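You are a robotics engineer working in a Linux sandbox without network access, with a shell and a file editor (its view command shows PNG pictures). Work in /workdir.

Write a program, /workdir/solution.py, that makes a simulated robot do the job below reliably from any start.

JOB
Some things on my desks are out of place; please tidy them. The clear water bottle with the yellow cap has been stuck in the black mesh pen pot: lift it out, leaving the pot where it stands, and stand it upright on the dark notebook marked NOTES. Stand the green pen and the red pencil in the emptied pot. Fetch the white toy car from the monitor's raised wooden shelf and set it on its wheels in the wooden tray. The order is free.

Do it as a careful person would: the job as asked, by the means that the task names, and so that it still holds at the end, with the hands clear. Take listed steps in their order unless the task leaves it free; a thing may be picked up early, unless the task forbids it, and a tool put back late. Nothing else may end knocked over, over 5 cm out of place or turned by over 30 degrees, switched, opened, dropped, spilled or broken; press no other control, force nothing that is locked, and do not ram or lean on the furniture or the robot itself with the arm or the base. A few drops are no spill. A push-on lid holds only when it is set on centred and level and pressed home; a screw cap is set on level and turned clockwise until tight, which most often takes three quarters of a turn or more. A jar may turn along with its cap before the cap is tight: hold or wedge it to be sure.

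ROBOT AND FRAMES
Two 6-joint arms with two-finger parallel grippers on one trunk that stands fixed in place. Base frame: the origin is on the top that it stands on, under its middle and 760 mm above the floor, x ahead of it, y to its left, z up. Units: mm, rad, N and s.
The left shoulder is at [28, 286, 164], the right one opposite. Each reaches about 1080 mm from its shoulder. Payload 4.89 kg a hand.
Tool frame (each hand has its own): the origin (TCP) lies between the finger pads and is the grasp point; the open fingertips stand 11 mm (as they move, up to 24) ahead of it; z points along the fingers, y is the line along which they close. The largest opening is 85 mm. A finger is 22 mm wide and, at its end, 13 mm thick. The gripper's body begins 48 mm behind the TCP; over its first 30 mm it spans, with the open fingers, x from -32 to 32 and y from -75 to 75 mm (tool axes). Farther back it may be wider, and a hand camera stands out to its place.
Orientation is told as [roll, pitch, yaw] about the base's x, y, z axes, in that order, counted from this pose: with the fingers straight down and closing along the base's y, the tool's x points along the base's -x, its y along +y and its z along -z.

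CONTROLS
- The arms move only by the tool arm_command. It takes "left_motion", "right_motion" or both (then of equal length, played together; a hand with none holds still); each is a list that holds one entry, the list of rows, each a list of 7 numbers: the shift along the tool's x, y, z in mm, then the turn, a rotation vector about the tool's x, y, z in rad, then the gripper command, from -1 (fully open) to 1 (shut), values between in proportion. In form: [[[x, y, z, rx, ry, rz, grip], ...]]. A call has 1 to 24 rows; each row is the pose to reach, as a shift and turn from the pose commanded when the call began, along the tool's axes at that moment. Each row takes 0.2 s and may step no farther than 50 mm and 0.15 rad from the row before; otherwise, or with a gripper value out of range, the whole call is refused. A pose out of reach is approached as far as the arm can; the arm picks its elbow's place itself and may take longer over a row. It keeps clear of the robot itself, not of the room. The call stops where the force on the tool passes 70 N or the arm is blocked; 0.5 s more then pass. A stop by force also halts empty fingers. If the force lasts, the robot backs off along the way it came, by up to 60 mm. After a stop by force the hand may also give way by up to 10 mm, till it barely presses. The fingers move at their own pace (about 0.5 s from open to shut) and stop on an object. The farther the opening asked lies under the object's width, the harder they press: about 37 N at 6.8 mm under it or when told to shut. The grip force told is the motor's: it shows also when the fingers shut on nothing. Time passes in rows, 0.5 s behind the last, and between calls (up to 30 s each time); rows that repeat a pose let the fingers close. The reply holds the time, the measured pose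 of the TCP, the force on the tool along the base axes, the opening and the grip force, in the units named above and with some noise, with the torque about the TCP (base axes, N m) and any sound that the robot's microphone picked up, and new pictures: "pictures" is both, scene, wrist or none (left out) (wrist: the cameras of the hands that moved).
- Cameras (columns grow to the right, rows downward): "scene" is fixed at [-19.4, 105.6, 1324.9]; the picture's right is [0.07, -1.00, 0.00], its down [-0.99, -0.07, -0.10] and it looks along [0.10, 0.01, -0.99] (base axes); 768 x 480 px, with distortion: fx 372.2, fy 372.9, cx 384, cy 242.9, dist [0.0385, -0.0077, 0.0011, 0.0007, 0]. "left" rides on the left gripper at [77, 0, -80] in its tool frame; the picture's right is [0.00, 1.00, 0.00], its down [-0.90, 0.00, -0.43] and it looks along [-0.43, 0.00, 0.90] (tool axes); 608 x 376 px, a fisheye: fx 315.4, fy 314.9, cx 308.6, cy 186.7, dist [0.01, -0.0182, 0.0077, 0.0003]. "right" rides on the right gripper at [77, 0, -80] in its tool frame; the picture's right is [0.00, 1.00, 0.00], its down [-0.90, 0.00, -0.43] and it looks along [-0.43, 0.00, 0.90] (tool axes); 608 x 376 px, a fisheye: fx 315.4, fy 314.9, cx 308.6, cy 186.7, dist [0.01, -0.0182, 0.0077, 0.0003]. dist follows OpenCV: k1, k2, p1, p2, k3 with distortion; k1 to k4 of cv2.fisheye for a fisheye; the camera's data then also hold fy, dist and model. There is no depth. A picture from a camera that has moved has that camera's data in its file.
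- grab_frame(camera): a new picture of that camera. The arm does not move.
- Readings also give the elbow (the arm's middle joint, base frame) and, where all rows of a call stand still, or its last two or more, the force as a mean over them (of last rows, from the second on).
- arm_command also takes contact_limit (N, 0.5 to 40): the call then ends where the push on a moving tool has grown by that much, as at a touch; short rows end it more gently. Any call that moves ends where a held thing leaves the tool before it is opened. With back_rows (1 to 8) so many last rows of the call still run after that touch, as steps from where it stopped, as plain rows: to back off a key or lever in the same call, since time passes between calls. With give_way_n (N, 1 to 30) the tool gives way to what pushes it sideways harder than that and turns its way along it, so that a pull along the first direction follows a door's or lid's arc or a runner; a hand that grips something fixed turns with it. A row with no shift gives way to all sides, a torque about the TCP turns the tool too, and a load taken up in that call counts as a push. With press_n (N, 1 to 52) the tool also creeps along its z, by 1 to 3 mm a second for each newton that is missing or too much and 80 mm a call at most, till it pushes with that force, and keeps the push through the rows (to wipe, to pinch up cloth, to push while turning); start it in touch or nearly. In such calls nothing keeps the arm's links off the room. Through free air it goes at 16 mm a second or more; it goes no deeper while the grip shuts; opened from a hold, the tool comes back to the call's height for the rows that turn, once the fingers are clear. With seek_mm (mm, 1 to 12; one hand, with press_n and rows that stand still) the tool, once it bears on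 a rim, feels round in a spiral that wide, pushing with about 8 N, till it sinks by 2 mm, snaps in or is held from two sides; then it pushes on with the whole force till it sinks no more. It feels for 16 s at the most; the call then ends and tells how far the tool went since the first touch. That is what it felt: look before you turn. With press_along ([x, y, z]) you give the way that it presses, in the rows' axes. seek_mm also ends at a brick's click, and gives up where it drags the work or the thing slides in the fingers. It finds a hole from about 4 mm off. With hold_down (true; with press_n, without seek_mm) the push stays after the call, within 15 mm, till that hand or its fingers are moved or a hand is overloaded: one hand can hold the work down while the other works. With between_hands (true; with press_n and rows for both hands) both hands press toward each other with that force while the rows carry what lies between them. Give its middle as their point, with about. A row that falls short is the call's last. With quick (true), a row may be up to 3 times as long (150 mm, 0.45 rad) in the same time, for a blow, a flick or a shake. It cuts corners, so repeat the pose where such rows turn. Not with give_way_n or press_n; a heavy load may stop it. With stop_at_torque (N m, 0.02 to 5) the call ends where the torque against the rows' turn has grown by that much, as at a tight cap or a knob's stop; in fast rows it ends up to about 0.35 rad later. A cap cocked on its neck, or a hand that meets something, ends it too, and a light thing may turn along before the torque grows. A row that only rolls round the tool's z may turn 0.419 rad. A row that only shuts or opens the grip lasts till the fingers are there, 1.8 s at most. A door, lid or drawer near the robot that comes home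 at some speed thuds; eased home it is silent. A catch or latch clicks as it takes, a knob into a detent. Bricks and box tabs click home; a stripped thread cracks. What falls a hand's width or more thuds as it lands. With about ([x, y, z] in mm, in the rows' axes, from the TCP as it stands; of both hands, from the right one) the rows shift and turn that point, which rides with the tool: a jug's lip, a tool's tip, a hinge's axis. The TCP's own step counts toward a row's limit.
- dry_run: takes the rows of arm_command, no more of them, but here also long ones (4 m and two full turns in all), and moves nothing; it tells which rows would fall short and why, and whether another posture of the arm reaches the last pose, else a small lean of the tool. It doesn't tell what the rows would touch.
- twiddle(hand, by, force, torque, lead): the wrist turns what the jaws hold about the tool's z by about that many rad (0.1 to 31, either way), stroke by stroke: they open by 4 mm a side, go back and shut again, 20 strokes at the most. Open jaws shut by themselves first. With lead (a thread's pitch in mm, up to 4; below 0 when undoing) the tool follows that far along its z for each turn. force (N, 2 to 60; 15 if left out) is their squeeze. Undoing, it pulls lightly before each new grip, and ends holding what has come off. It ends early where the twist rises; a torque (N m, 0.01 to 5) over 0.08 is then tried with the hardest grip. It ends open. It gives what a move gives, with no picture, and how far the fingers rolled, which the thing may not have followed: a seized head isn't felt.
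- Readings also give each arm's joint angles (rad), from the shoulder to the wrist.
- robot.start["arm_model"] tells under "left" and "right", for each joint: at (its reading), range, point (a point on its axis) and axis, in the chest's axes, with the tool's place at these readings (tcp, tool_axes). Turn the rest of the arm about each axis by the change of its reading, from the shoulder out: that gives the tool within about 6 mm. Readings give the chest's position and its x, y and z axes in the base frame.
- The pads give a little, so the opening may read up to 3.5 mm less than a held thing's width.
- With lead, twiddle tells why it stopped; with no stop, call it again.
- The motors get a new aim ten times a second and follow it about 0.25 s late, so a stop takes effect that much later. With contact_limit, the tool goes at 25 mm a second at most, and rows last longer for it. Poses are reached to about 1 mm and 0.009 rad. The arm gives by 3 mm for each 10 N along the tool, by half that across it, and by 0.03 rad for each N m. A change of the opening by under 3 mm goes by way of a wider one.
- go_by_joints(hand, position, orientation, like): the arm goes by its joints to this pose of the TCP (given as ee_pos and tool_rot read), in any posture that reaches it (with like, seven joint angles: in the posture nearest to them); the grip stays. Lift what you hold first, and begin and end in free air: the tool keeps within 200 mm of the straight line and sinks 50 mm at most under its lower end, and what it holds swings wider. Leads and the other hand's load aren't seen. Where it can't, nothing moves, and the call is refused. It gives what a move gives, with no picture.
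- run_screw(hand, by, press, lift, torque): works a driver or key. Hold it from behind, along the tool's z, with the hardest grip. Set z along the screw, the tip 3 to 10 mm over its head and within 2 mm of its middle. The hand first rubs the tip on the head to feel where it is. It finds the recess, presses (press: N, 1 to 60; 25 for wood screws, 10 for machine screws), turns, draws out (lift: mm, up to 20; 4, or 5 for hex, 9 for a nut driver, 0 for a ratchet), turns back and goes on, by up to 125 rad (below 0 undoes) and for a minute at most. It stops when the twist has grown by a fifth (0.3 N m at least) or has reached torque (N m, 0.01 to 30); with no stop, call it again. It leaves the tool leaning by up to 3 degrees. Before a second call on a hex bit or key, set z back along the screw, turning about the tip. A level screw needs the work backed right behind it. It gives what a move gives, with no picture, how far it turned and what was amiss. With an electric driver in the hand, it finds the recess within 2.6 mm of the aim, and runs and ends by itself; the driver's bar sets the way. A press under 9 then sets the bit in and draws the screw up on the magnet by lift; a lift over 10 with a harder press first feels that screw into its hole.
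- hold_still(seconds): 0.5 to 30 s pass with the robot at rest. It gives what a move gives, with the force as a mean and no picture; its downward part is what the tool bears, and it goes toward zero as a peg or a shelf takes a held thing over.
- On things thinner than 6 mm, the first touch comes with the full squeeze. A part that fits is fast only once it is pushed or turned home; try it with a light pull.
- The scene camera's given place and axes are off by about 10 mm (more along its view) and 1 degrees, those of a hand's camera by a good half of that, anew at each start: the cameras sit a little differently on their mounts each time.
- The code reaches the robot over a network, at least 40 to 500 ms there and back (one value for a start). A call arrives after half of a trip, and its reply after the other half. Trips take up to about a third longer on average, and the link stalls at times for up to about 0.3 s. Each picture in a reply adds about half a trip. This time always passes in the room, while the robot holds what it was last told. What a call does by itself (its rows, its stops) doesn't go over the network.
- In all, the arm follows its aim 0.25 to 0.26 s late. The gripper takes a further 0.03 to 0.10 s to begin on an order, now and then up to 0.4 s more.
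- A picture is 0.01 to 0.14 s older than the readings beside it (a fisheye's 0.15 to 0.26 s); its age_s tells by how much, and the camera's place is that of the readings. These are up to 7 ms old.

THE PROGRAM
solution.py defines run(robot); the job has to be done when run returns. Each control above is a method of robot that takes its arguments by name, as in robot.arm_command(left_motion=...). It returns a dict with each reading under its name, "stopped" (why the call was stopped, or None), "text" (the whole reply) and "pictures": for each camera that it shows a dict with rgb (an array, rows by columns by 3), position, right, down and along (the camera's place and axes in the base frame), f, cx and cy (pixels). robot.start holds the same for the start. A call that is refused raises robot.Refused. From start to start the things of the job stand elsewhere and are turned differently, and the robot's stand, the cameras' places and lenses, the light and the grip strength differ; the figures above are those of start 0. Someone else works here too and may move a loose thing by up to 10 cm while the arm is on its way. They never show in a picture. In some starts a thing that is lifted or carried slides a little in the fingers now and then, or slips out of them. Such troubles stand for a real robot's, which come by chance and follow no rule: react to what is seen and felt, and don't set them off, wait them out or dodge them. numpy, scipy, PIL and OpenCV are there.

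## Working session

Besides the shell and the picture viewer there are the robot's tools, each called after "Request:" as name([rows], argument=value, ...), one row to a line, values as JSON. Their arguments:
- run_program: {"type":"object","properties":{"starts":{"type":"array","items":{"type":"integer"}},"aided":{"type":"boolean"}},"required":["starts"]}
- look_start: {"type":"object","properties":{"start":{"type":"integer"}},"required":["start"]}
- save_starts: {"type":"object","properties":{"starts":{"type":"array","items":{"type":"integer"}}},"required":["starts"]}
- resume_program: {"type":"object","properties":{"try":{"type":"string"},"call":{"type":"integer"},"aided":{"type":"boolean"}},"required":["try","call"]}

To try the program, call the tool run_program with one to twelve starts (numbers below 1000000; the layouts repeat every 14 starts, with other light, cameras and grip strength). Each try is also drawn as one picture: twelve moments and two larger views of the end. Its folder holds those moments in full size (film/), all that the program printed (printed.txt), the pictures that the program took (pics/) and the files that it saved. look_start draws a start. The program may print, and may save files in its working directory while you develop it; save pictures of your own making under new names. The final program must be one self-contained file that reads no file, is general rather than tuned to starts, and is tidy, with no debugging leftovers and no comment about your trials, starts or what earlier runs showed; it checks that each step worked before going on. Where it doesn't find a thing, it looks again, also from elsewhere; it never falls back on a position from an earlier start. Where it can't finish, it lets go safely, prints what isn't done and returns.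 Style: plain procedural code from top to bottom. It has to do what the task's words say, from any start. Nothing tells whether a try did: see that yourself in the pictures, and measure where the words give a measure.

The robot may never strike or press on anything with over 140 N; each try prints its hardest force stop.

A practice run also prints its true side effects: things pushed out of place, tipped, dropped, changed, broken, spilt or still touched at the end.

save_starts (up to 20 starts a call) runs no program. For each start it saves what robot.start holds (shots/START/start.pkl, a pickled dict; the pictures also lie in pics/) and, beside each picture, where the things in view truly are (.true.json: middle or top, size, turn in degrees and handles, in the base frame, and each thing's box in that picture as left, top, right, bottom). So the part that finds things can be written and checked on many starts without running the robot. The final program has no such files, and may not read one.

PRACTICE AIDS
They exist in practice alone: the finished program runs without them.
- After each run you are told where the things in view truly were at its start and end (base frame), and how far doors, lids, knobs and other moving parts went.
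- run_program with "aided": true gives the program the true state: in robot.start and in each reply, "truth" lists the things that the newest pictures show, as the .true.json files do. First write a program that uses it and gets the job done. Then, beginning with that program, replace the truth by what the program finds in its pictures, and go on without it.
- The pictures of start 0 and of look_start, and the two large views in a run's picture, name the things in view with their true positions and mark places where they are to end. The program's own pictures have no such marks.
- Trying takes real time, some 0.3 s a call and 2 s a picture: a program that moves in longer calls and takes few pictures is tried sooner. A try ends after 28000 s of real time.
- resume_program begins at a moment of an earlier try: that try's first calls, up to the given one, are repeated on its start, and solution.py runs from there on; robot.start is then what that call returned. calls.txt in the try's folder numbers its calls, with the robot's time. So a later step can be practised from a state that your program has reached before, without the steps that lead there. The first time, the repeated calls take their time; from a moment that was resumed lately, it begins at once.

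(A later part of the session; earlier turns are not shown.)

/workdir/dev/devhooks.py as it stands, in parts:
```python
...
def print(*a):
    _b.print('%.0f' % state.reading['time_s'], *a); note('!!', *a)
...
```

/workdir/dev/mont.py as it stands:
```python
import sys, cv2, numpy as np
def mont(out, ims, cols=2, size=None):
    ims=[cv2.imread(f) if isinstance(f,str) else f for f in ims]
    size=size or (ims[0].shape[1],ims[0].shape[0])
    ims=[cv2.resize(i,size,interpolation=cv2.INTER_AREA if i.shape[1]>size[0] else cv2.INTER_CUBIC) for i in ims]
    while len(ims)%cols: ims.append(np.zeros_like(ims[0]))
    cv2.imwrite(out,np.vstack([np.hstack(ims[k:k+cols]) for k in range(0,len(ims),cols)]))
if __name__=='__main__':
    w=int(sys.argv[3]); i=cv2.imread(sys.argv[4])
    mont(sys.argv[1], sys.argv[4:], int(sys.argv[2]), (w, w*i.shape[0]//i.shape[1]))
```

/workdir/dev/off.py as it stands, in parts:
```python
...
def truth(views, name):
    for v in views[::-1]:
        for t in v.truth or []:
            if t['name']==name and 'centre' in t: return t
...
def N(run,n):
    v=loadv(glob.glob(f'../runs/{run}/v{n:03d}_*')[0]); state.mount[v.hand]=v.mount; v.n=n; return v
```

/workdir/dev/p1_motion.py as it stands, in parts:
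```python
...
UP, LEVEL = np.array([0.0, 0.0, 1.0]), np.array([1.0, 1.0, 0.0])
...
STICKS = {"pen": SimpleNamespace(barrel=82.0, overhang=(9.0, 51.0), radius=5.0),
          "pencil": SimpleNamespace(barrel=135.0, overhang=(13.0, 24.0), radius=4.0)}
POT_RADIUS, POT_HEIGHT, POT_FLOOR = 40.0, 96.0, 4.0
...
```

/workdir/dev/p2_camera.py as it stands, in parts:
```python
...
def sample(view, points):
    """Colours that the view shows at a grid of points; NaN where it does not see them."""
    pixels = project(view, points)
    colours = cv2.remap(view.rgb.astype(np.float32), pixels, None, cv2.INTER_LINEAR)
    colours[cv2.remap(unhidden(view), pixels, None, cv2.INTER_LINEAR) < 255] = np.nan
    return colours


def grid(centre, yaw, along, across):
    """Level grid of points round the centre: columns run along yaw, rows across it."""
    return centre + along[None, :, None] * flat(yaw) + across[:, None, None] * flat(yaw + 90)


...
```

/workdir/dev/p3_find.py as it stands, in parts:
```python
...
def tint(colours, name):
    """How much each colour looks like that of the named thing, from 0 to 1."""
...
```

```bash
cd /workdir/dev; cat p1_motion.py p2_camera.py devhooks.py off.py vs.py build.sh
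```

```text
import math
from contextlib import suppress
from itertools import combinations, product
from types import SimpleNamespace

import cv2
import numpy as np
from scipy.optimize import least_squares
from scipy.spatial import cKDTree
from scipy.spatial.transform import Rotation

# A pose is (x, y, z, yaw, lean) in mm and degrees; the fingers always close along a level line.
# With lean > 0 they point ahead along yaw and the camera is underneath, with lean < 0 it is on top.
UP, LEVEL = np.array([0.0, 0.0, 1.0]), np.array([1.0, 1.0, 0.0])
FINGERS_DOWN = np.diag([-1.0, 1.0, -1.0])
SIDE = {"left": 1.0, "right": -1.0}
UPPER_ARM, FOREARM, WRIST_OFFSET, WRIST_LINK, TOOL_LENGTH = 425.0, 392.0, 134.0, 100.0, 242.0
FULL_OPENING = 85.0
TRAVEL_Z = 400.0

# Balls (x, y, z, radius in tool axes) that cover the hand with its camera, and its fingers.
HAND = [(0, 55, -55, 22), (0, -55, -55, 22), (0, 0, -85, 42), (0, 0, -115, 49), (0, 0, -150, 49), (0, 0, -190, 49),
        (0, 0, -242, 58), (82, 0, -88, 22)]
FINGERS = [(0, 30, 0, 30), (0, -30, 0, 30)]
# The robot's camera mast between the arms: x, y, radius and top.
MAST = (-20, 0, 25, 1400)
BASE_RADIUS = 80.0

# Places to look round from: direction and distance from the arm's base, yaw and lean (mirrored for the right arm).
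FRONT_LOOKOUTS = [(-25, 470, -25, -20), (-52, 640, -72, -20), (-72, 520, -142, -15), (-60, 330, -130, -10),
                  (-35, 270, -60, -20), (-50, 380, -10, -10)]
SIDE_LOOKOUTS = [(75, 330, 85, 15), (95, 340, 95, 10), (105, 370, 105, 15), (115, 330, 95, 15)]
SPARE_LOOKOUTS = [(-50, 380, -80, 5), (-75, 400, -75, 0), (-62, 680, -110, -10), (-35, 560, -35, 0), (0, 380, 20, -10),
                  (10, 300, 90, -15), (45, 300, 110, -15)]

# Sizes of the things. A stick has a coloured barrel, and its ends stand out from that by a short and a long overhang.
BOXES = {"notebook": (210.0, 155.0, 13.0), "tray": (200.0, 130.0, 45.0)}
# The bright word NOTES: how far it lies from the notebook's middle, its height and its length.
LABEL = (46.0, 15.0, 57.0)
STICKS = {"pen": SimpleNamespace(barrel=82.0, overhang=(9.0, 51.0), radius=5.0),
          "pencil": SimpleNamespace(barrel=135.0, overhang=(13.0, 24.0), radius=4.0)}
POT_RADIUS, POT_HEIGHT, POT_FLOOR = 40.0, 96.0, 4.0
BOTTLE_RADIUS, CAP_HEIGHT, CAP_WIDTH = 32.0, 210.0, 31.0
CAR_LENGTH, CAR_WIDTH, CAR_HEIGHT, CAR_MIDDLE = 74.0, 27.0, 20.0, 12.0
# A window or wheel on the car's left half, two white spots beside it and the way it faces: ahead, left and up of its middle.
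CAR_MARKS = np.array([[(-22, 4, 4), (-30, 4, 2), (-4, 4, 9), (0, 0, 1)],
                      [(-14, 4, 8), (-30, 4, 2), (-7, 4, 9), (0, 0, 1)],
                      [(10.5, 4, 5.5), (0, 4, 9), (21, 4, 2), (0, 0, 1)],
                      [(0, 11, 4.5), (-5, 13, -3), (5, 13, -3), (0, 0.9, 0.4)],
                      [(-24, 13.5, -6.5), (-14, 13, -5), (-33, 12, -5), (0, 1, 0)],
                      [(23, 13.5, -6.5), (13, 13, -5), (32, 12, -5), (0, 1, 0)],
                      [(-24, 12, -10.5), (-14, 11, -8), (-24, 5, -8), (0, 0, -1)],
                      [(23, 12, -10.5), (13, 11, -8), (23, 5, -8), (0, 0, -1)]])
FLOORS = {"notebook": 13.0, "tray": 6.0}
# Whatever rests higher than this is on the monitor's shelf.
SHELF_HEIGHT = 125.0

# A stick is pinched this far from the end that goes into the pot.
PINCH_TO_FOOT, STICK_OPENING = 110.0, 28.0
# The car is carried at one lean, and rolled over by going from one to another.
CAR_LEAN, ROLL_LEANS = -42.0, (-50.0, 35.0)

# The steps, under the name of what the camera looks for.
STEPS = {"cap": "bottle onto the notebook", "car": "car into the tray", "pen": "pen into the pot", "pencil": "pencil into the pot"}
# A step is given up after so many attempts in a round; a search that finds nothing counts as four.
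ROUNDS, ATTEMPTS = 3, 12

state = SimpleNamespace()


class Trouble(Exception):
    """A step did not work out."""


# ---------------------------------------------------------------- geometry of arm and hand

def flat(degrees):
    return np.array([math.cos(math.radians(degrees)), math.sin(math.radians(degrees)), 0.0])


def bearing(vector):
    return math.degrees(math.atan2(vector[1], vector[0]))


def wrap(degrees, around=0.0):
    return around + (degrees - around + 180.0) % 360.0 - 180.0


def half_wrap(degrees, around=0.0):
    return around + (degrees - around + 90.0) % 180.0 - 90.0


def unit(vector):
    return vector / np.linalg.norm(vector)


def make_pose(point, yaw, lean):
    return np.array([point[0], point[1], point[2], yaw, lean], float)


def shifted(pose, by):
    return make_pose(pose[:3] + by, pose[3], pose[4])


def tool_axes(pose):
    ahead, lean = flat(pose[3]), math.radians(pose[4])
    along = ahead * math.sin(lean) - UP * math.cos(lean)
    return np.column_stack([-ahead * math.cos(lean) - UP * math.sin(lean), flat(pose[3] + 90), along])


def tip_length(opening):
    """How far the fingertips stand ahead of the TCP."""
    return float(np.interp(opening, [10, 35, 55, 75, 85], [24.3, 23.4, 20.1, 14.8, 11.0]))


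def tip_drop(opening, lean):
    """How far the lowest corner of the fingertips lies under the TCP."""
    return tip_length(opening) * math.cos(math.radians(lean)) + 11.0 * abs(math.sin(math.radians(lean)))


def arm_base(hand):
    point = state.robot.start["arm_model"][hand]["point"][0]
    return np.array(point) + state.robot.start["chest position"]


def heading(hand, pose):
    """Direction in which the arm points when the tool is at this pose."""
    reach = pose[:3] - TOOL_LENGTH * tool_axes(pose)[:, 2] - arm_base(hand)
    sine = min(1.0, WRIST_OFFSET / max(math.hypot(reach[0], reach[1]), 1.0))
    return wrap(bearing(reach), 40 * SIDE[hand]) + SIDE[hand] * math.degrees(math.asin(sine))


def unwound(hand, pose):
    """The same pose with the yaw that the last joint can reach."""
    return make_pose(pose, wrap(pose[3], heading(hand, pose)), pose[4])


def arm_points(hand, pose):
    """The elbow and the wrist's three corners for a pose, or None where the joints would be near their ends."""
    axes, base = tool_axes(pose), arm_base(hand)
    ahead = flat(heading(hand, pose))
    left = np.array([-ahead[1], ahead[0], 0.0])
    wrist = pose[:3] - TOOL_LENGTH * axes[:, 2]
    link = np.cross(axes[:, 2], left)
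    if math.hypot(*(wrist - base)[:2]) < WRIST_OFFSET + 50 or np.linalg.norm(link) < 0.35:
        return None
    link = unit(link)
    inner = wrist - WRIST_LINK * link
    out, high = (inner - base) @ ahead, inner[2] - base[2]
    span = math.hypot(out, high)
    if not 170 < span < UPPER_ARM + FOREARM - 15 or link @ axes[:, 0] > math.cos(math.radians(14)):
        return None
    rise = math.atan2(high, out) + math.acos((UPPER_ARM**2 + span**2 - FOREARM**2) / (2 * UPPER_ARM * span))
    elbow = base + UPPER_ARM * (math.cos(rise) * ahead + math.sin(rise) * UP)
    return elbow, inner + SIDE[hand] * WRIST_OFFSET * left, inner, wrist


# ---------------------------------------------------------------- moving

def call(control, **arguments):
    try:
        reply = getattr(state.robot, control)(**arguments)
    except state.robot.Refused as refusal:
        raise Trouble(f"the robot refused a call ({refusal})") from refusal
    if "left_ee_pos" in reply:
        state.reading = reply
    return reply


def tool_frame(hand):
    turn = Rotation.from_euler("xyz", state.reading[hand + "_tool_rot"]).as_matrix()
    return np.array(state.reading[hand + "_ee_pos"], float), turn @ FINGERS_DOWN


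def pose_now(hand):
    _, pitch, yaw = np.degrees(state.reading[hand + "_tool_rot"])
    return unwound(hand, make_pose(state.reading[hand + "_ee_pos"], yaw, -pitch))


def gap(hand):
    return state.reading[hand + "_finger_gap"]


def rows_for(hand, poses):
    origin, axes = tool_frame(hand)
    grip = 1.0 - 2.0 * state.opening[hand] / FULL_OPENING
    return [[*(axes.T @ (pose[:3] - origin)).tolist(),
             *Rotation.from_matrix(axes.T @ tool_axes(pose)).as_rotvec().tolist(), grip] for pose in poses]


def subdivide(poses, step, turn):
    """Poses along the straight legs through the given ones, at most step mm and turn degrees apart."""
    result = []
    for a, b in zip(poses, poses[1:]):
        count = math.ceil(max(np.linalg.norm(b[:3] - a[:3]) / step, np.linalg.norm(b[3:] - a[3:]) / turn, 1e-6))
        result += [a + (b - a) * (i + 1) / count for i in range(count)]
    return result


def move(hand, poses, step=40.0, **options):
    """Go through the poses in straight legs. Returns why the arm stopped early, or None."""
    todo = subdivide([pose_now(hand), *poses], step, 7.0)
    while todo:
        reply = call("arm_command", **{hand + "_motion": [rows_for(hand, todo[:22])]}, **options)
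        if reply["stopped"]:
            return reply["stopped"]
        todo = todo[22:]
    return None


def go(hand, poses, step=40.0):
    """Move through free air and make sure that the tool has arrived."""
    stopped = move(hand, poses, step)
    error = pose_now(hand) - poses[-1]
    if stopped or np.linalg.norm(error[:3]) > 12 or np.abs(wrap(error[3:])).max() > 4:
        raise Trouble(f"the {hand} arm did not get where it should ({stopped or 'it fell short'})")


def feel(hand, poses, limit):
    """Go slowly through the poses until the tool touches something. Returns whether it did."""
    stopped = move(hand, poses, 4.0, contact_limit=limit)
    if stopped and "force" not in stopped:
        raise Trouble(stopped)
    return bool(stopped)


def set_opening(hand, opening):
    state.opening[hand] = float(np.clip(opening, 0.0, FULL_OPENING))
    row = [0.0] * 6 + [1.0 - 2.0 * state.opening[hand] / FULL_OPENING]
    call("arm_command", **{hand + "_motion": [[row] * 3]})
    return gap(hand)


def can_follow(hand, poses):
    """Whether the arm can go through these poses without meeting the robot or the end of a joint."""
    try:
        reply = call("dry_run", **{hand + "_motion": [rows_for(hand, poses)]})
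    except Trouble:
        return False
    return "would fall short" not in reply["text"]


# ---------------------------------------------------------------- keeping clear of things

def obstacles():
    """Upright posts (x, y, radius, top) for everything that stands about."""
    posts = [[*state.places[name].middle[:2], radius, state.places[name].middle[2] + extra]
             for name, radius, extra in (("cap", BOTTLE_RADIUS, -25), ("cap", 17, 9), ("pot", POT_RADIUS, 3))
             if name in state.places]
    return np.array([MAST, *state.posts, *posts])


def clearance(hand, poses, load=FINGERS):
    """Least room round the arm on the legs through these poses. The load lists more balls that ride on the tool."""
    riding, balls = np.array(HAND + load, float), []
    for pose in [poses[0], *subdivide(poses, 40.0, 15.0)]:
        joints = arm_points(hand, pose)
        if joints is None:
            return -math.inf
        balls.append(np.column_stack([riding[:, :3] @ tool_axes(pose).T + pose[:3], riding[:, 3]]))
        balls += [np.column_stack([np.linspace(a, b, 5), np.full(5, 55.0)]) for a, b in zip(joints, joints[1:])]
    x, y, z, radius = np.vstack(balls).T[..., None]
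    post_x, post_y, post_radius, top = obstacles().T
    aside = np.maximum(np.hypot(x - post_x, y - post_y) - post_radius, 0)
    return (np.hypot(aside, np.maximum(z - top, 0)) - radius).min()


def around_base(hand, direction, distance, z, yaw, lean):
    return make_pose(arm_base(hand) * LEVEL + distance * flat(direction) + z * UP, yaw, lean)


def from_base(hand, point):
    """Direction and distance of a point from the arm's base."""
    way = point[:2] - arm_base(hand)[:2]
    return wrap(bearing(way), 40 * SIDE[hand]), np.linalg.norm(way)


def route(hand, start, goal, load=FINGERS, lowest=320.0):
    """Up, round the arm's base and down to the goal, as direct and low as leaves room. Returns the poses and the room."""
    goal, best = unwound(hand, goal), None
    for reach, height in product((math.inf, 400.0, 300.0), [*np.arange(lowest, TRAVEL_Z, 70.0), TRAVEL_Z]):
        ends = np.array([[*from_base(hand, pose), max(pose[2], height), *pose[3:]] for pose in (start, goal)])
        steps = np.linspace(*ends, 2 + int(np.ptp(ends[:, 0]) // 20))
        if reach < ends[:, 1].max():
            steps[:, 1] = np.minimum(steps[:, 1], reach)
            steps = [ends[0], *steps, ends[1]]
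        arc = [around_base(hand, *step) for step in steps]
        room = clearance(hand, arc, load)
        if best is None or room > best[1] + 3:
            best = [*arc, goal], room
        if room > 25:
            break
    return best


def travel(hand, goal, load=FINGERS, lowest=320.0, step=40.0):
    poses, room = route(hand, pose_now(hand), goal, load, lowest)
    if room < min(0, clearance(hand, poses[:1], load)):
        raise Trouble(f"there is no room for the {hand} arm on its way")
    go(hand, poses, step)


def park(hand):
    """Swing an arm out to its own side, which also turns its shoulder away from the middle of the desk."""
    direction, distance = (50.0, 480.0) if hand == "left" else (-85.0, 600.0)
    travel(hand, around_base(hand, direction, distance, TRAVEL_Z + 20, direction, 0), lowest=TRAVEL_Z + 20)


# ---------------------------------------------------------------- the hand cameras

def camera(view, mount=None):
    """Place and axes (right, down, along) of a view's camera, corrected for how it sits on the hand."""
    mount = state.mount[view.hand] if mount is None else mount
    axes = np.array([view.right, view.down, view.along])
    return view.position + mount[3:] @ axes, Rotation.from_rotvec(mount[:3]).as_matrix() @ axes


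def rays(view, pixels, mount=None):
    lens = np.array([[view.f, 0, view.cx], [0, view.fy, view.cy], [0, 0, 1]])
    plain = cv2.fisheye.undistortPoints(np.array(pixels, float).reshape(-1, 1, 2), lens, np.array(view.dist))[:, 0]
    directions = np.column_stack([plain, np.ones(len(plain))]) @ camera(view, mount)[1]
    return directions / np.linalg.norm(directions, axis=1, keepdims=True)


def on_level(view, pixels, z, mount=None):
    """Where the rays through these pixels meet the level z."""
    place, directions = camera(view, mount)[0], rays(view, pixels, mount)
    return place + directions * ((z - place[2]) / np.minimum(directions[:, 2], -0.05))[:, None]


def project(view, points):
    place, axes = camera(view)
    x, y, z = np.moveaxis((points - place) @ axes.T, -1, 0)
    radius = np.hypot(x, y) + 1e-9
    angle = np.arctan2(radius, z)
    scale = angle * np.polyval([*view.dist[::-1], 1.0], np.minimum(angle, 1.3)**2) / radius
    return np.stack([view.cx + view.f * x * scale, view.cy + view.fy * y * scale], -1).astype(np.float32)


def unhidden(view):
    """Mask of the pixels that the gripper does not cover."""
    mask = np.full(view.rgb.shape[:2], 255, np.uint8)
    origin, axes = view.tool
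    inner, tip = view.gap / 2, tip_length(view.gap)
    for half, ys, zs in ((12, (inner, inner + 14), (tip - 42, tip)), (15, (inner - 2, inner + 30), (tip - 60, tip - 32)),
                         (18, (50, 70), (-65, -30))):
        for side in (1, -1):
            corners = np.array([[x, side * y, z] for x in (-half, half) for y in ys for z in zs]) @ axes.T + origin
            cv2.fillConvexPoly(mask, cv2.convexHull(project(view, corners).astype(np.int32)), 0)
    return cv2.erode(mask, np.ones((13, 13), np.uint8))


def sample(view, points):
    """Colours that the view shows at a grid of points; NaN where it does not see them."""
    pixels = project(view, points)
    colours = cv2.remap(view.rgb.astype(np.float32), pixels, None, cv2.INTER_LINEAR)
    colours[cv2.remap(unhidden(view), pixels, None, cv2.INTER_LINEAR) < 255] = np.nan
    return colours


def grid(centre, yaw, along, across):
    """Level grid of points round the centre: columns run along yaw, rows across it."""
    return centre + along[None, :, None] * flat(yaw) + across[:, None, None] * flat(yaw + 90)


def crossing(sights):
    """The point nearest to some lines of sight (place, direction), and by how far the worst one misses it."""
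    across = [np.eye(3) - np.outer(direction, direction) for _, direction in sights]
    point = np.linalg.lstsq(sum(across), sum(m @ place for m, (place, _) in zip(across, sights)), rcond=None)[0]
    return point, max(np.linalg.norm(m @ (point - place)) for m, (place, _) in zip(across, sights))


def calibrate(views):
    """Find how the camera sits on the hand: the desk's grain must fall on the same spots in all views."""
    sift = cv2.SIFT_create(1500, contrastThreshold=0.015)
    features = [sift.detectAndCompute(cv2.cvtColor(view.rgb, cv2.COLOR_RGB2GRAY), unhidden(view)) for view in views]
    matched = []
    for (a, (keys_a, codes_a)), (b, (keys_b, codes_b)) in combinations(zip(views, features), 2):
        pairs = np.array([[keys_a[best.queryIdx].pt, keys_b[best.trainIdx].pt]
                          for best, second in cv2.BFMatcher().knnMatch(codes_a, codes_b, k=2)
                          if best.distance < 0.8 * second.distance]).reshape(-1, 2, 2)
        if len(pairs):
            matched.append((a, b, pairs))
    if not matched:
        return

    def misfit(mount):
        return np.concatenate([on_level(a, pairs[:, 0], 0, mount) - on_level(b, pairs[:, 1], 0, mount)
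                               for a, b, pairs in matched])[:, :2]

    mount = np.zeros(6)
    spread = np.array([0.01] * 3 + [5.0] * 3)
    for limit in (30.0, 8.0, 3.0):
        near = np.linalg.norm(misfit(mount), axis=1) < limit
        mount = least_squares(lambda m: np.append(misfit(m)[near], m / spread), mount, x_scale=spread,
                              loss="cauchy", f_scale=limit / 4).x
    if near.sum() >= 40:
        state.mount[views[0].hand] = mount
    state.cal = near.sum(), np.median(np.linalg.norm(misfit(mount), axis=1)[near])  #dev


def depth_points(first, second):
    """Points in space from two views that were taken side by side."""
    (place, axes), other = camera(first), camera(second)[0]
    side, apart = unit(other - place), np.linalg.norm(other - place)
    ahead = unit(axes[2] - (axes[2] @ side) * side)
    pitch, most = 1 / 300, 96
    across, down = np.meshgrid(np.arange(-290 - most, 290) * pitch, np.arange(-210, 210) * pitch)
    directions = (np.sin(across)[..., None] * side + np.cos(across)[..., None]
                  * (np.cos(down)[..., None] * ahead + np.sin(down)[..., None] * np.cross(ahead, side)))
    colours = [sample(view, camera(view)[0] + 100 * directions) for view in (first, second)]
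    matcher = cv2.StereoSGBM_create(0, most, 5, P1=400, P2=4000, disp12MaxDiff=1, uniquenessRatio=15,
                                    speckleWindowSize=150, speckleRange=1, mode=cv2.STEREO_SGBM_MODE_HH)
    shift = matcher.compute(*[np.nan_to_num(c).astype(np.uint8) for c in colours]) / 16.0
    seen = cv2.erode(np.isfinite(colours[0] + colours[1]).all(-1).astype(np.uint8), np.ones((9, 25), np.uint8)) > 0
    grey = cv2.GaussianBlur(np.nan_to_num(colours[0]).mean(-1), (0, 0), 1.0)
    sure = seen & (shift > 6) & (cv2.blur(np.abs(cv2.Sobel(grey, -1, 1, 0)), (5, 5)) > 8)
    angle = shift[sure] * pitch
    return place + directions[sure] * (apart * np.cos(across[sure] - angle) / np.sin(angle))[:, None]


def solid_points(pairs):
    """Points on things above the desk, 10 mm apart, that more views see than see through."""
    clouds = [depth_points(*pair) for pair in pairs]
    cells, counts = np.unique(np.round(np.vstack(clouds) / 10), axis=0, return_counts=True)
    points, votes = 10 * cells[(counts >= 6) & (cells[:, 2] > 2)], 0
    for (view, _), cloud in zip(pairs, clouds):
        nearest, place = np.full((110, 170), np.inf), camera(view)[0]
        cloud_bins, bins = (tuple(np.clip(project(view, some)[:, ::-1] // 4 + 4, 0, (109, 169)).astype(int).T) for some in (cloud, points))
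        np.minimum.at(nearest, cloud_bins, np.linalg.norm(cloud - place, axis=1))
        beyond = nearest[bins] / np.linalg.norm(points - place, axis=1) - 1
        votes += (np.abs(beyond) < 0.04) * 1 - ((beyond >= 0.04) & np.isfinite(beyond))
    points = points[votes > 0]
    return points[cKDTree(points).query_ball_point(points, 21, return_length=True) >= 6]


# ======== dev hooks
import pickle as _pickle, builtins as _b, inspect as _inspect, traceback as _tb
_count = [0]; _calls = [0]; TRUTH = {}
_log = open('log.txt', 'w')
np.set_printoptions(suppress=True)
_TN = dict(cap='lid', notebook='notebook', pen='pen', pencil='pencil', pot='pen pot', car='toy coupe', tray='wooden tray')
def note(*a):
    _log.write('%d %.1f ' % (_calls[0], state.reading['time_s']) + ' '.join(map(str, a)) + '\n'); _log.flush()
def print(*a):
    _b.print('%.0f' % state.reading['time_s'], *a); note('!!', *a)
_call = call
def call(control, **kw):
    _calls[0] += 1
    r = _call(control, **kw)
    state.last = r
    for t in r.get('truth') or []:
        if 'centre' in t: TRUTH[t['name']] = t
    if r.get('stopped'): note('stop', r['stopped'][:70], r[state.hand+'_ee_pos'], r[state.hand+'_force'])
    if control == 'dry_run' and 'would fall short' in r['text']: note('dry', r['text'][:160])
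    if any(w in r['text'] for w in ('thud', 'clatter')): note('SOUND thud')
    return r
_look = look
def look(hand):
    v = _look(hand); tag = _inspect.stack()[1].function
    d = dict(v.__dict__); d['rgb'] = cv2.imencode('.png', v.rgb)[1]; d['tag'] = tag; d['truth'] = state.last.get('truth'); d['mount'] = state.mount[hand]
    _count[0] += 1; v.n = _count[0]
    _pickle.dump(d, open('v%03d_%s.pkl' % (_count[0], tag), 'wb'))
    if tag == 'move_car' and 'toy coupe' in TRUTH:
        t = TRUTH['toy coupe']; note('car in hand', (np.array(t['centre']) - v.tool[0]).round(1), t['tilt'], v.gap)
    return v
def _err(name, f):
    if f is None: return 'None'
    t = TRUTH.get(_TN[name]); s = str(f.middle.round(1))
    if t: s += ' err ' + str((f.middle - t['centre']).round(1))
    if hasattr(f, 'yaw'): s += ' yaw %.0f' % f.yaw + (' (%s)' % t['yaw'] if t else '')
    if hasattr(f, 'roll'): s += ' roll %s (tilt %s) %.2f' % (f.roll, t and t['tilt'], f.score)
    if hasattr(f, 'overhangs'): s += ' %s' % (f.overhangs,)
    return s
_find = find
def find(views, name):
    state.dbg = None; f = _find(views, name); note('find', name, '%d-%d' % (views[0].n, views[-1].n) if views else '', _err(name, f), np.round(state.dbg, 2) if name in ('tray', 'notebook') else ''); return f
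def _spy(fname, show):
    inner = globals()[fname]
    def outer(*a, **k):
        r = inner(*a, **k); note(fname, *show(a, r)); return r
    globals()[fname] = outer
_spy('set_opening', lambda a, r: (a[1], r, pose_now(a[0]).round(1)))
_spy('barrel_end', lambda a, r: (a[0].n, r))
_spy('leaning_in_pot', lambda a, r: (a[1], r, state.dbg))
_spy('plan_into_pot', lambda a, r: (a[0], a[1]) + ((r.grasp.round(), r.yaw, r.overhang, round(r.cost)) if r else (None,)))
_spy('plan_into_open', lambda a, r: (a[0], a[1]) + ((r.grasp.round(), round(r.room)) if r else (None,)))
_spy('reach_from_above', lambda a, r: (r.way[-1].round(), r.opening, r.rolls, round(r.merit)))
_spy('free_spot', lambda a, r: (r.round(),))
_spy('find_pot', lambda a, r: (len(a[0]), r and r.middle.round(1), round(state.dbg, 2)))
def _inhand(a, r):
    t = TRUTH.get(a[1]); o, A = tool_frame(a[0])
    return r[0].round(1), round(math.degrees(math.atan2(r[1][2], r[1][0]))), 'planned', a[2].foot.round(1), 'truth', (t['tilt'], t['foot_top_z'], 'est foot z', (o + A @ r[0]).round(1)) if t else ''
_spy('hanging_stick', _inhand)
_spy('calibrate', lambda a, r: (state.cal, state.mount[a[0][0].hand].round(3)))
def _dump(a, r):
    _pickle.dump(state.posts, open('posts_%s.pkl' % a[0], 'wb')); return (len(state.posts),)
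_spy('survey', _dump)
_travel = travel
def travel(hand, goal, load=FINGERS, lowest=320.0, step=40.0):
    way, room = route(hand, pose_now(hand), goal, load, lowest)
    if room < 10: note('route', goal.round(), 'z', way[-2][2].round(), 'room', np.round(room))
    _travel(hand, goal, load, lowest, step)
_call2 = call
def call(control, **kw):
    r = _call2(control, **kw)
    if globals().get('VERBOSE') and control == 'arm_command' and state.opening[state.hand] < 30 and gap(state.hand) > 3 and state.reading[state.hand + '_finger_force'] > 3:
        note('   held', gap(state.hand), state.reading[state.hand + '_finger_force'], pose_now(state.hand).round())
    return r
_spy('refind_cap', lambda a, r: (_err('cap', SimpleNamespace(middle=r)),))
_fit = fit_car
def fit_car(views, *a):
    r = _fit(views, *a)
    if _inspect.stack()[1].function == 'take_car': note('fit_car', len(views), _err('car', r), state.dbg)
    return r
import glob, os, sys, pickle, time, cv2, numpy as np
from types import SimpleNamespace
from mont import mont
for p in ('p1_motion.py','consts.py','p2_camera.py','p3_find.py'):
    if os.path.exists(p): exec(compile(open(p).read(), p, 'exec'))
def loadv(f):
    v=pickle.load(open(f,'rb')); v['rgb']=cv2.imdecode(v['rgb'],1); v['file']=f
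    v["position"]=np.array(v["position"],float); v["barrels"]={}
    return SimpleNamespace(**v)
def V(run, tag): return [loadv(f) for f in sorted(glob.glob(f'../runs/{run}/v*_{tag}.pkl'))]
def truth(views, name):
    for v in views[::-1]:
        for t in v.truth or []:
            if t['name']==name and 'centre' in t: return t
def reset(): state.mount={'left':np.zeros(6),'right':np.zeros(6)}
_C = pickle.load(open('cal.pkl','rb')) if os.path.exists('cal.pkl') else {}
def setup(run):
    reset(); vs = (V(run,'sweep_a')[:5] or V(run,'survey')[:4])
    if run not in _C: calibrate(vs); _C[run]=state.mount['left']; pickle.dump(_C,open('cal.pkl','wb'))
    state.mount['left']=_C[run]; return vs
RUNS=['005_start0','006_start2','006_start3']+[f'008_start{s}' for s in range(4,14)]
PAIRS=[f'019_start{s}' for s in (14,17,18,19,22)]
reset()
def N(run,n):
    v=loadv(glob.glob(f'../runs/{run}/v{n:03d}_*')[0]); state.mount[v.hand]=v.mount; v.n=n; return v
import sys, glob, pickle, cv2
from mont import mont
def load(f):
    v=pickle.load(open(f,'rb')); v['rgb']=cv2.imdecode(v['rgb'],1); v['file']=f; return v
if __name__=='__main__':
    # vs.py cols width globs...
    fs=[f for g in sys.argv[3:] for f in sorted(glob.glob('../runs/'+g+'*.pkl'))]
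    ims=[]
    for f in fs:
        i=load(f)['rgb'][...,::-1].copy(); cv2.putText(i,f[8:-4],(5,18),0,0.6,(0,255,255),2); ims.append(i)
    w=int(sys.argv[2]); mont('v.png',ims,int(sys.argv[1]),(w,w*376//608))
cd /workdir/dev; cat p1_motion.py p2_camera.py p3_find.py p4_job.py devhooks.py $1 > ../solution.py; python3 -m py_compile ../solution.py
```

```bash
cd /workdir/dev; python3 vs.py 3 608 '035_start122/v119_' '035_start122/v120_' '035_start122/v121_' '035_start122/v137_' '035_start122/v138_' '035_start122/v139_' '035_start122/v195_' '035_start122/v196_' '035_start122/v197_'; sed -n 1,120p ../runs/035_start122/log.txt | cut -c1-200
```

```text
65 71.8 calibrate (np.int64(1445), np.float64(0.6340076409126253)) [  0.001  -0.003   0.005   0.011  -0.152 -16.417]
65 71.8 find cap 1-11 [399.5   0.8 211.8] err [-0.5  0.8 -2.2] 
65 71.8 find notebook 1-11 [ 434.8 -160.7   13. ] err [-5.2 -0.7  6. ] yaw 3 (-88.0) [  0.73 426.8 ]
65 71.8 find tray 1-11 [524.9  61.9  45. ] err [-5.1  1.9 22. ] yaw 90 (90.0) [  0.8  425.44]
65 71.8 find pen 1-11 [106.6 -20.7   5. ] err [-2.4  1.3  0. ] (51.0, 9.0) 
65 71.8 find pencil 1-11 [ 248.2 -133.     4. ] err [-0.8 -1.  -0. ] (13.0, 24.0) 
65 71.8 find car 13-19 [-54.6 951.5 164.2] err [-1.6  4.5 -2.8] yaw 6 (4.0) roll 0.0 (tilt 0) 0.80 
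65 71.8 survey 2674
73 117.7 find notebook 21-22 [ 437.8 -161.9   13. ] err [-2.2 -1.9  6. ] yaw 0 (-88.0) [  0.84 280.44]
79 126.1 find cap 23-24 [400.1   0.4 211.8] err [ 0.1  0.4 -2.2] 
80 128.0 set_opening 60 60.4 [385.7 -65.5 335.3 -36.4  -9.9]
83 132.0 refind_cap [399.2   1.  211.8] err [-0.8  1.  -2.2]
86 137.2 set_opening 0 31.6 [400.4   1.1 223.8  13.   -0.3]
90 141.6 find notebook 26-26 [ 436.8 -158.    13. ] err [-3.2  2.   6. ] yaw 3 (-88.0) [  0.89 220.  ]
92 148.8 stop stopped in row 10 (left hand): the force on the tool changed by as muc [438.3, -158.4, 233.2] [0.1, 0.0, -3.6]
93 150.4 set_opening 70 70.5 [ 438.2 -157.2  233.1   13.     0.2]
100 159.4 find cap 27-28 [ 439.6 -155.6  216.4] err [ 0.6  2.4 -6.6] 
100 159.4 find notebook 27-28 [ 438.4 -162.6   13. ] err [-1.6 -2.6  6. ] yaw 3 (-88.0) [  0.64 277.23]
106 168.6 find tray 29-30 [530.6  61.5  45. ] err [ 0.6  1.5 22. ] yaw 90 (90.0) [  0.89 280.36]
113 182.3 find car 31-32 [-54.7 951.1 164.6] err [-1.7  4.1 -2.4] yaw 2 (4.0) roll 0.0 (tilt 0) 0.74 
114 185.9 set_opening 80.0 80.1 [ 31.1 759.4 404.4  94.9  10.2]
124 199.8 fit_car 3 [-54.  947.8 167.5] err [-1.   0.8  0.5] yaw 4 (4.0) roll 0.0 (tilt 0) 0.90 [0.9  0.47 0.56 0.26 0.57 0.46]
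124 199.8 fit_car 1 [-53.4 948.2 165.7] err [-0.4  1.2 -1.3] yaw 5 (4.0) roll 0.0 (tilt 0) 0.83 [0.83 0.47 0.42 0.67 0.41 0.43]
125 207.1 stop stopped in row 22 (left hand): the force on the tool changed by as muc [-56.8, 946.4, 172.6] [0.4, 0.6, 1.2]
127 209.6 set_opening 0 26.8 [-56.6 946.4 182.1 212.6 -41.9]
133 228.6 SOUND thud
134 229.4 stop stopped in row 1 (left hand): the held thing left the tool; the comman [528.8, 61.3, 142.1] [1.0, 0.6, 0.5]
134 229.4 !! car into the tray: the left arm did not get where it should (stopped in row 1 (left hand): the held thing left the tool; the commanded pose is now the measured one)
135 230.8 set_opening 25.0 24.8 [528.7  61.3 142.1  -0.4 -42. ]
142 239.6 find tray 36-37 [530.4  62.2  45. ] err [ 0.4  2.2 22. ] yaw 90 (90.0) [  0.81 280.22]
148 247.0 find car 38-39 [524.7  48.5  13.1] err [ 0.7  0.5 -1.9] yaw 359 (179.0) roll 180.0 (tilt 180) 0.88 
149 247.0 reach_from_above [529.  48.  29.  -1. -25.] 55.0 False 15
150 252.3 set_opening 55.0 54.8 [531.7  -4.3 320.5 -24.4 -10. ]
156 258.9 fit_car 2 [523.7  48.5  17. ] err [-0.3  0.5  2. ] yaw 539 (179.0) roll 180.0 (tilt 180) 0.89 [0.24 0.57 0.27 0.89 0.26 0.57]
156 258.9 fit_car 1 [522.8  48.9  17.6] err [-1.2  0.9  2.6] yaw 539 (179.0) roll 180.0 (tilt 180) 0.80 [0.22 0.52 0.33 0.8  0.35 0.52]
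157 264.3 stop stopped in row 18 (left hand): the force on the tool changed by as muc [529.2, 45.9, 28.7] [0.7, -0.4, 0.7]
159 266.6 set_opening 0 26.6 [530.1  46.3  34.3  -0.9 -25. ]
161 269.0 !! car into the tray: the fingers are 0 mm apart and do not hold it as they should
162 270.4 set_opening 25.0 24.6 [528.3  46.2 115.   -1.  -25. ]
170 279.8 find tray 42-43 [530.2  62.3  45. ] err [ 0.2  2.3 22. ] yaw 90 (90.0) [  0.8  281.82]
176 287.4 find car 44-45 [516.3  30.5  15. ] err [ 0.3  0.5 -0. ] yaw 10 (-169.0) roll 180.0 (tilt 180) 0.86 
177 287.4 reach_from_above [520.  31.  29.  10. -25.] 55.0 False 12
178 292.4 set_opening 55.0 55.1 [529.9 -21.7 318.7 -25.4 -10.2]
184 299.4 fit_car 2 [514.3  30.5  17. ] err [-1.7  0.5  2. ] yaw 190 (-169.0) roll 180.0 (tilt 180) 0.87 [0.25 0.6  0.22 0.87 0.26 0.59]
184 299.4 fit_car 1 [514.1  30.5  19. ] err [-1.9  0.5  4. ] yaw 190 (-169.0) roll 180.0 (tilt 180) 0.80 [0.24 0.52 0.37 0.8  0.38 0.52]
185 304.5 stop stopped in row 19 (left hand): the force on the tool changed by as muc [519.8, 31.6, 28.6] [1.0, -0.1, 0.4]
187 306.8 set_opening 0 26.9 [519.5  32.6  33.1   9.5 -25. ]
189 309.2 !! car into the tray: the fingers are 0 mm apart and do not hold it as they should
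190 310.7 set_opening 25.1 24.9 [520.   30.8 113.5   9.5 -24.9]
198 320.3 find tray 48-49 [529.5  61.9  45. ] err [-0.5  1.9 22. ] yaw 90 (90.0) [  0.8  281.01]
204 327.6 find car 50-51 [512.9  23.9  13.9] err [-1.1 -0.1 -1.1] yaw 207 (-154.0) roll 180.0 (tilt 180) 0.86 
205 327.6 reach_from_above [516.  26.  29.  27. -25.] 55.0 False 8
206 333.4 set_opening 55.0 55.3 [517.8 -37.9 319.9 -27.5  -9.7]
212 341.1 fit_car 2 [513.9  24.9  17. ] err [-0.1  0.9  2. ] yaw 387 (-154.0) roll 180.0 (tilt 180) 0.89 [0.27 0.59 0.37 0.89 0.37 0.6 ]
212 341.1 fit_car 1 [512.9  24.5  17.8] err [-1.1  0.5  2.8] yaw 567 (-154.0) roll 180.0 (tilt 180) 0.80 [0.26 0.52 0.39 0.8  0.38 0.52]
213 346.2 stop stopped in row 18 (left hand): the force on the tool changed by as muc [518.7, 26.8, 28.8] [-1.3, -0.1, 1.4]
215 348.5 set_opening 0 26.6 [518.5  25.9  33.   26.4 -25.3]
218 351.1 free_spot [ 130. -200.   20.  -45.  -25.]
222 371.4 stop stopped in row 18 (left hand): the force on the tool changed by as muc [129.5, -200.3, 27.0] [0.2, 0.0, 1.1]
224 373.6 set_opening 54.6 54.4 [ 129.7 -200.2   28.   -45.1  -24.8]
231 383.2 find car 54-55 None 
234 386.8 find car 54-56 None 
237 395.2 find car 54-57 [ 126.5 -196.9    9.2] err [0.5 0.1 0.2] yaw 317 (135.0) roll 180.0 (tilt 180) 0.81 
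243 414.1 find tray 58-59 [528.1  63.5  45. ] err [-1.9  3.5 22. ] yaw 90 (90.0) [  0.85 279.55]
249 423.0 find car 60-61 None 
252 426.3 find car 60-62 [ 124.3 -194.6    8. ] err [-1.7  2.4 -1. ] yaw 314 (135.0) roll 180.0 (tilt 180) 0.75 
253 426.3 reach_from_above [ 127. -192.   15.   44.  -50.] 85.0 True 49
254 432.2 set_opening 85.0 85.4 [ 114.4 -160.   321.9  -71.4  -10.1]
260 441.7 fit_car 2 [ 126.3 -196.6   11. ] err [0.3 0.4 2. ] yaw 314 (135.0) roll 180.0 (tilt 180) 0.88 [0.23 0.54 0.49 0.88 0.47 0.58]
260 441.7 fit_car 1 [ 126.8 -196.1   10.5] err [0.8 0.9 1.5] yaw 314 (135.0) roll 180.0 (tilt 180) 0.80 [0.26 0.52 0.47 0.8  0.47 0.53]
261 446.8 stop stopped in row 19 (left hand): the force on the tool changed by as muc [127.8, -194.6, 15.2] [0.4, 0.7, 0.4]
263 449.0 set_opening 0 74.1 [ 129.  -194.3   19.2   44.   -49.8]
266 451.5 free_spot [ 130. -200.   20.    0.   35.]
269 470.4 stop stopped in row 18 (left hand): the force on the tool changed by as muc [130.3, -200.1, 20.4] [0.8, 0.2, 1.4]
271 472.6 set_opening 102.1 85.2 [ 130.5 -200.    21.3   -0.3   35.4]
272 475.5 route [ 196. -209.  320.  -71.  -10.] z 320.0 room 8.0
278 484.9 find car 65-66 None 
281 488.4 find car 65-67 None 
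284 494.3 find car 65-68 None 
287 506.8 find car 65-69 [ 148.5 -198.9    8. ] err [ 4.5  0.1 -4. ] yaw 273 (93.0) roll -90.0 (tilt 119) 0.71 
293 525.1 find tray 70-71 [530.5  62.9  45. ] err [ 0.5  2.9 22. ] yaw 90 (90.0) [  0.89 281.49]
299 533.4 find car 72-73 None 
302 537.1 find car 72-74 None 
305 540.8 find car 72-75 [ 146.9 -196.    12. ] err [2.9 3.  0. ] yaw 93 (93.0) roll 90.0 (tilt 119) 0.83 
306 540.8 reach_from_above [ 151. -196.   15.    3.  -50.] 85.0 True 49
307 546.4 set_opening 85.0 85.2 [ 183.1 -291.7  318.4  -69.5  -10.2]
313 554.6 fit_car 2 [ 148.5 -197.2   11. ] err [ 4.5  1.8 -1. ] yaw 273 (93.0) roll -90.0 (tilt 119) 0.83 [0.41 0.82 0.75 0.38 0.75 0.83]
313 554.6 fit_car 1 [ 148.7 -197.1   11.4] err [ 4.7  1.9 -0.6] yaw 272 (93.0) roll -90.0 (tilt 119) 0.73 [0.54 0.73 0.66 0.52 0.64 0.73]
314 560.1 stop stopped in row 19 (left hand): the force on the tool changed by as muc [151.6, -197.7, 15.4] [-0.8, 0.1, 0.6]
316 562.3 set_opening 0 74.1 [ 151.4 -197.8   20.6    3.1  -50.2]
319 564.8 free_spot [ 130. -200.   20.    0.   35.]
322 581.2 stop stopped in row 17 (left hand): the force on the tool changed by as muc [130.5, -200.4, 25.0] [0.3, -0.3, 1.5]
324 583.5 set_opening 102.1 85.0 [ 129.7 -200.4   26.     0.1   35. ]
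325 586.3 route [ 196. -209.  320.  -71.  -10.] z 320.0 room 8.0
331 595.5 find car 78-79 None 
334 599.0 find car 78-80 None 
337 605.2 find car 78-81 None 
340 623.2 find car 78-82 [ 144.5 -199.4   12.5] err [-0.5  0.6  0.5] yaw 87 (88.0) roll 0.0 (tilt 0) 0.83 
340 623.2 find tray 78-82 [528.7  61.9  45. ] err [-1.3  1.9 22. ] yaw 90 (90.0) [  0.75 662.72]
346 645.8 find tray 83-84 [530.1  62.8  45. ] err [ 0.1  2.8 22. ] yaw 90 (90.0) [  0.89 277.82]
352 654.5 find car 85-86 None 
355 658.0 find car 85-87 None 
358 663.2 find car 85-88 [ 144.3 -200.3    9.6] err [-0.7 -0.3 -2.4] yaw 88 (88.0) roll 0.0 (tilt 0) 0.85 
359 663.2 reach_from_above [ 144. -196.   23.   88.  -25.] 55.0 False 15
360 669.9 set_opening 55.0 55.3 [ 177.7 -292.4  320.2  -70.3  -10. ]
367 681.0 fit_car 2 [ 145.  -200.3   11. ] err [-0.  -0.3 -1. ] yaw 88 (88.0) roll 0.0 (tilt 0) 0.88 [0.88 0.32 0.22 0.34 0.25 0.32]
367 681.0 fit_car 1 [ 144.2 -199.7    8.6] err [-0.8  0.3 -3.4] yaw 89 (88.0) roll 0.0 (tilt 0) 0.83 [0.83 0.46 0.31 0.45 0.33 0.47]
368 686.1 stop stopped in row 18 (left hand): the force on the tool changed by as muc [144.8, -197.2, 22.8] [-0.2, 0.6, 0.8]
370 688.4 set_opening 0 26.7 [ 144.6 -197.2   27.3   87.9  -25.3]
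376 707.4 stop stopped in row 19 (left hand): the force on the tool changed by as muc [530.2, 62.1, 33.6] [0.1, 1.1, 0.8]
378 709.7 set_opening 54.7 54.8 [530.   62.7  34.2   0.1 -25. ]
385 719.5 find car 91-92 [525.8  63.   17. ] err [-1.2  0.  -1. ] yaw 360 (0.0) roll 0.0 (tilt 0) 0.87 
385 719.5 find tray 91-92 [529.6  61.5  45. ] err [-0.4  1.5 22. ] yaw 90 (90.0) [  0.79 279.39]
391 728.3 find_pot 2 [400.2   2.   96. ] 0.61
391 728.3 find pot 93-94 [400.2   2.   96. ] err [ 0.2  2.  47. ] 
397 735.5 find pen 95-96 [107.  -21.6   5. ] err [-2.   0.4  0. ] (51.0, 9.0) 
398 735.5 plan_into_pot left pen [125. -62.  27. -65. -35.] -60 51.0 -35
399 740.6 set_opening 28.0 28.3 [ 146.2 -114.4  320.6  -66.5  -10.1]
402 744.8 barrel_end 97 59.0
404 749.7 set_opening 0 12.4 [126.1 -61.   26.3 -65.2 -34.9]
```

View /workdir/dev/v.png

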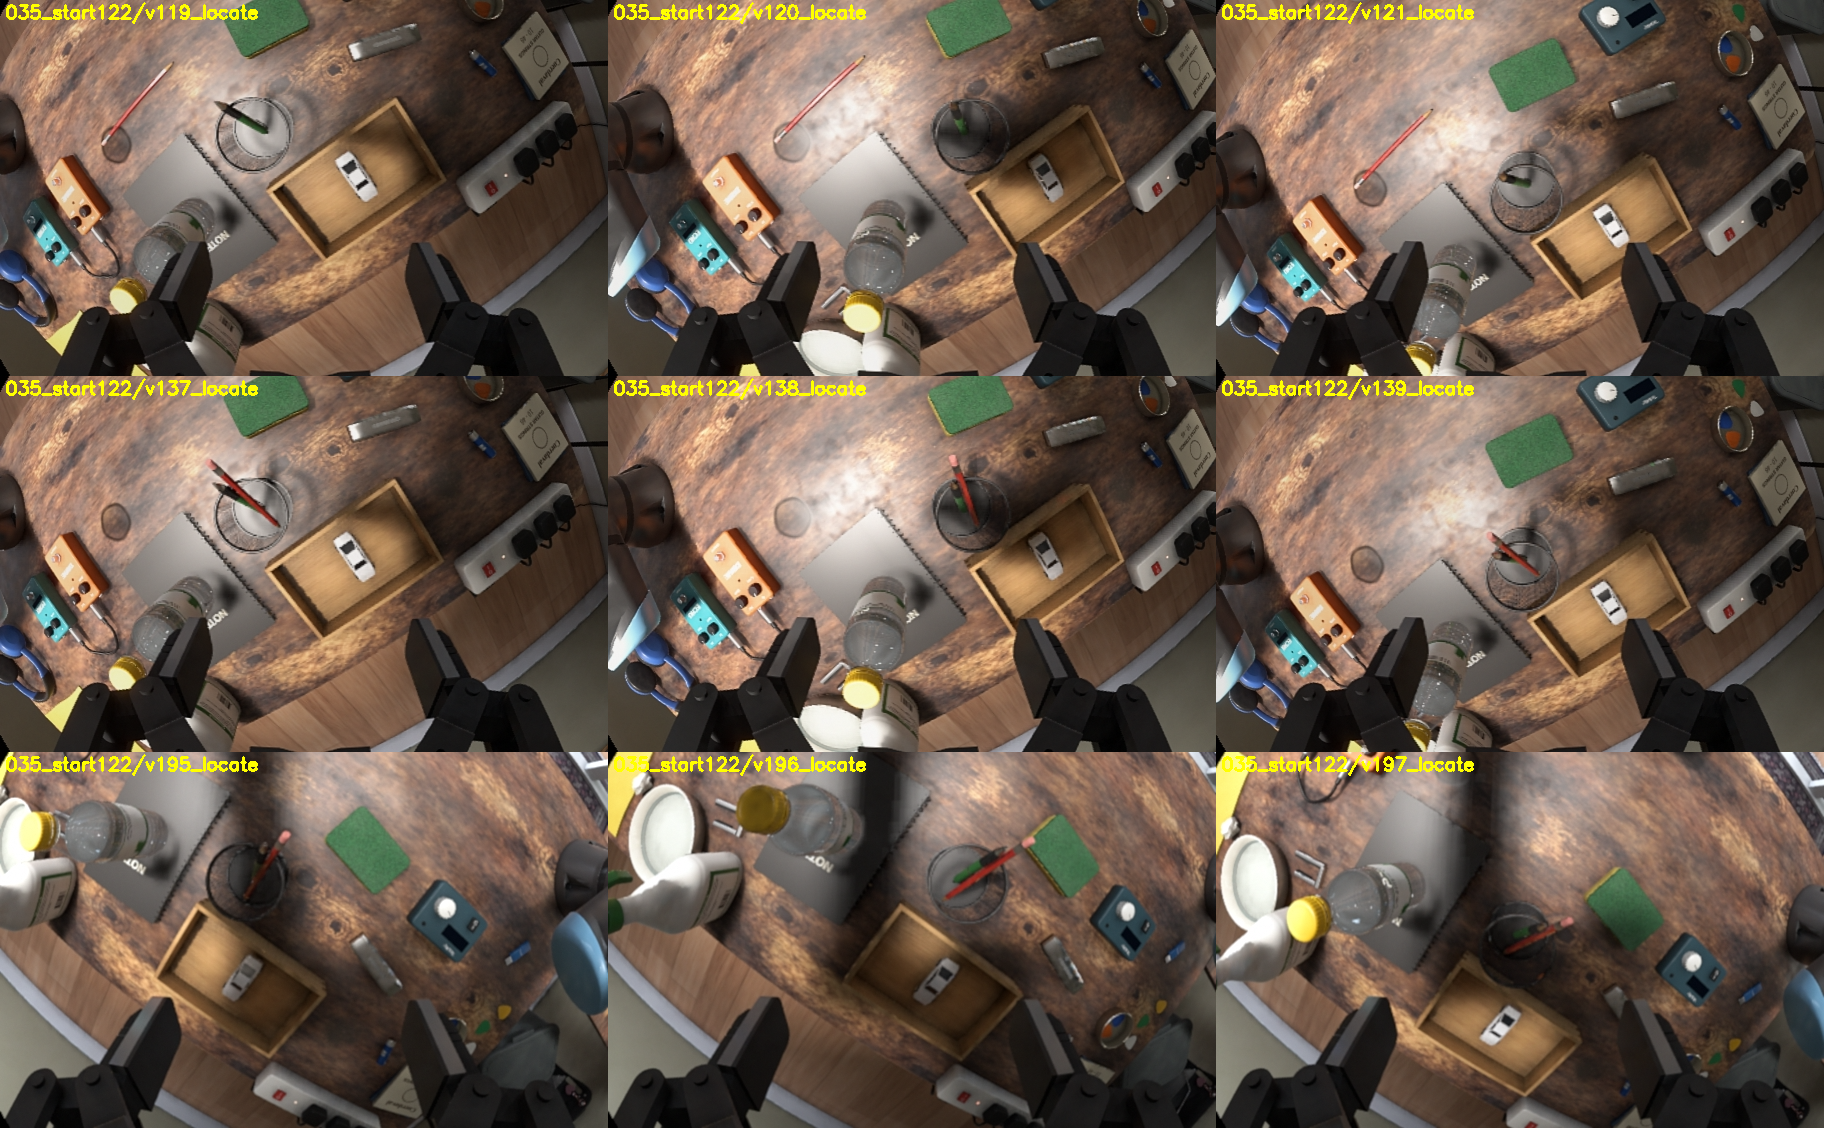

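```bash
cd /workdir/dev; cat > t_lean.py <<'EOF'
import off, re, glob, sys
from off import *
def variant(views, name, pot, mask, thr=0.55):
    steps, spots = np.arange(-POT_RADIUS, POT_RADIUS + 1), []
    within = np.hypot(*np.meshgrid(steps, steps)) < POT_RADIUS
    other = 'pen' if name == 'pencil' else 'pencil'
    for z in range(45, 96, 10):
        points = grid(pot * LEVEL + z * UP, 0, steps, steps)
        cols = [sample(view, points) for view in views]
        layers = np.array([cv2.blur(tint(c, name), (3, 3)) for c in cols])
        if mask:
            hid = np.array([cv2.dilate(np.nan_to_num(tint(c, other)), np.ones((mask, mask))) > 0.55 for c in cols])
            layers[hid & ~(layers > thr)] = np.nan
        agreed = within & (np.isfinite(layers).sum(0) >= 2) & (np.nan_to_num(layers, nan=1.0).min(0) > thr)
        if agreed.any(): spots.append(points[agreed].mean(0))
    return len(spots) if len(spots) >= 2 and spots[0][2] < 70 else -len(spots)
from collections import Counter
C = Counter()
for run in sorted(glob.glob('../runs/03[2-5]_*')):
    r = os.path.basename(run); L = open(run + '/log.txt').read().splitlines()
    for a, b in zip(L, L[1:]):
        m = re.search(r'find pot (\d+)-(\d+) \[ *([-\d.]+) +([-\d.]+)', a)
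        if m and 'leaning_in_pot' in b:
            vs = [N(r, n) for n in range(int(m[1]), int(m[2]) + 1)]
            pot = np.array([float(m[3]), float(m[4]), 96])
            for name in STICKS:
                t = truth(vs, name)
                isin = bool(t and np.hypot(*(np.array(t['centre']) - pot)[:2]) < 45 and t['centre'][2] > 45)
                res = [variant(vs, name, pot, k) for k in (0, 3, 5)]
                C[name, isin, tuple(x > 0 for x in res)] += 1
                if any((x > 0) != isin for x in res) or (isin and res[1] < 4) or (not isin and any(res)): print(r, m[1], name, isin, t and t['centre'], res)
for k in sorted(C): print(k, C[k])
EOF
time python3 t_lean.py
```

```text
035_start122 130 pen True [379.0, 0.0, 70.0] [0, 4, 5]
035_start122 137 pen True [379.0, 0.0, 70.0] [0, 4, 5]
035_start122 195 pen True [379.0, 0.0, 70.0] [0, 3, 3]
035_start122 265 pen True [379.0, 0.0, 70.0] [0, 3, 4]
035_start122 268 pen True [379.0, 0.0, 70.0] [0, 3, 3]
('pen', False, (False, False, False)) 3
('pen', True, (False, True, True)) 5
('pen', True, (True, True, True)) 118
('pencil', False, (False, False, False)) 36
('pencil', True, (True, True, True)) 90
real	0m58.381s
user	0m57.184s
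sys	0m0.279s
```

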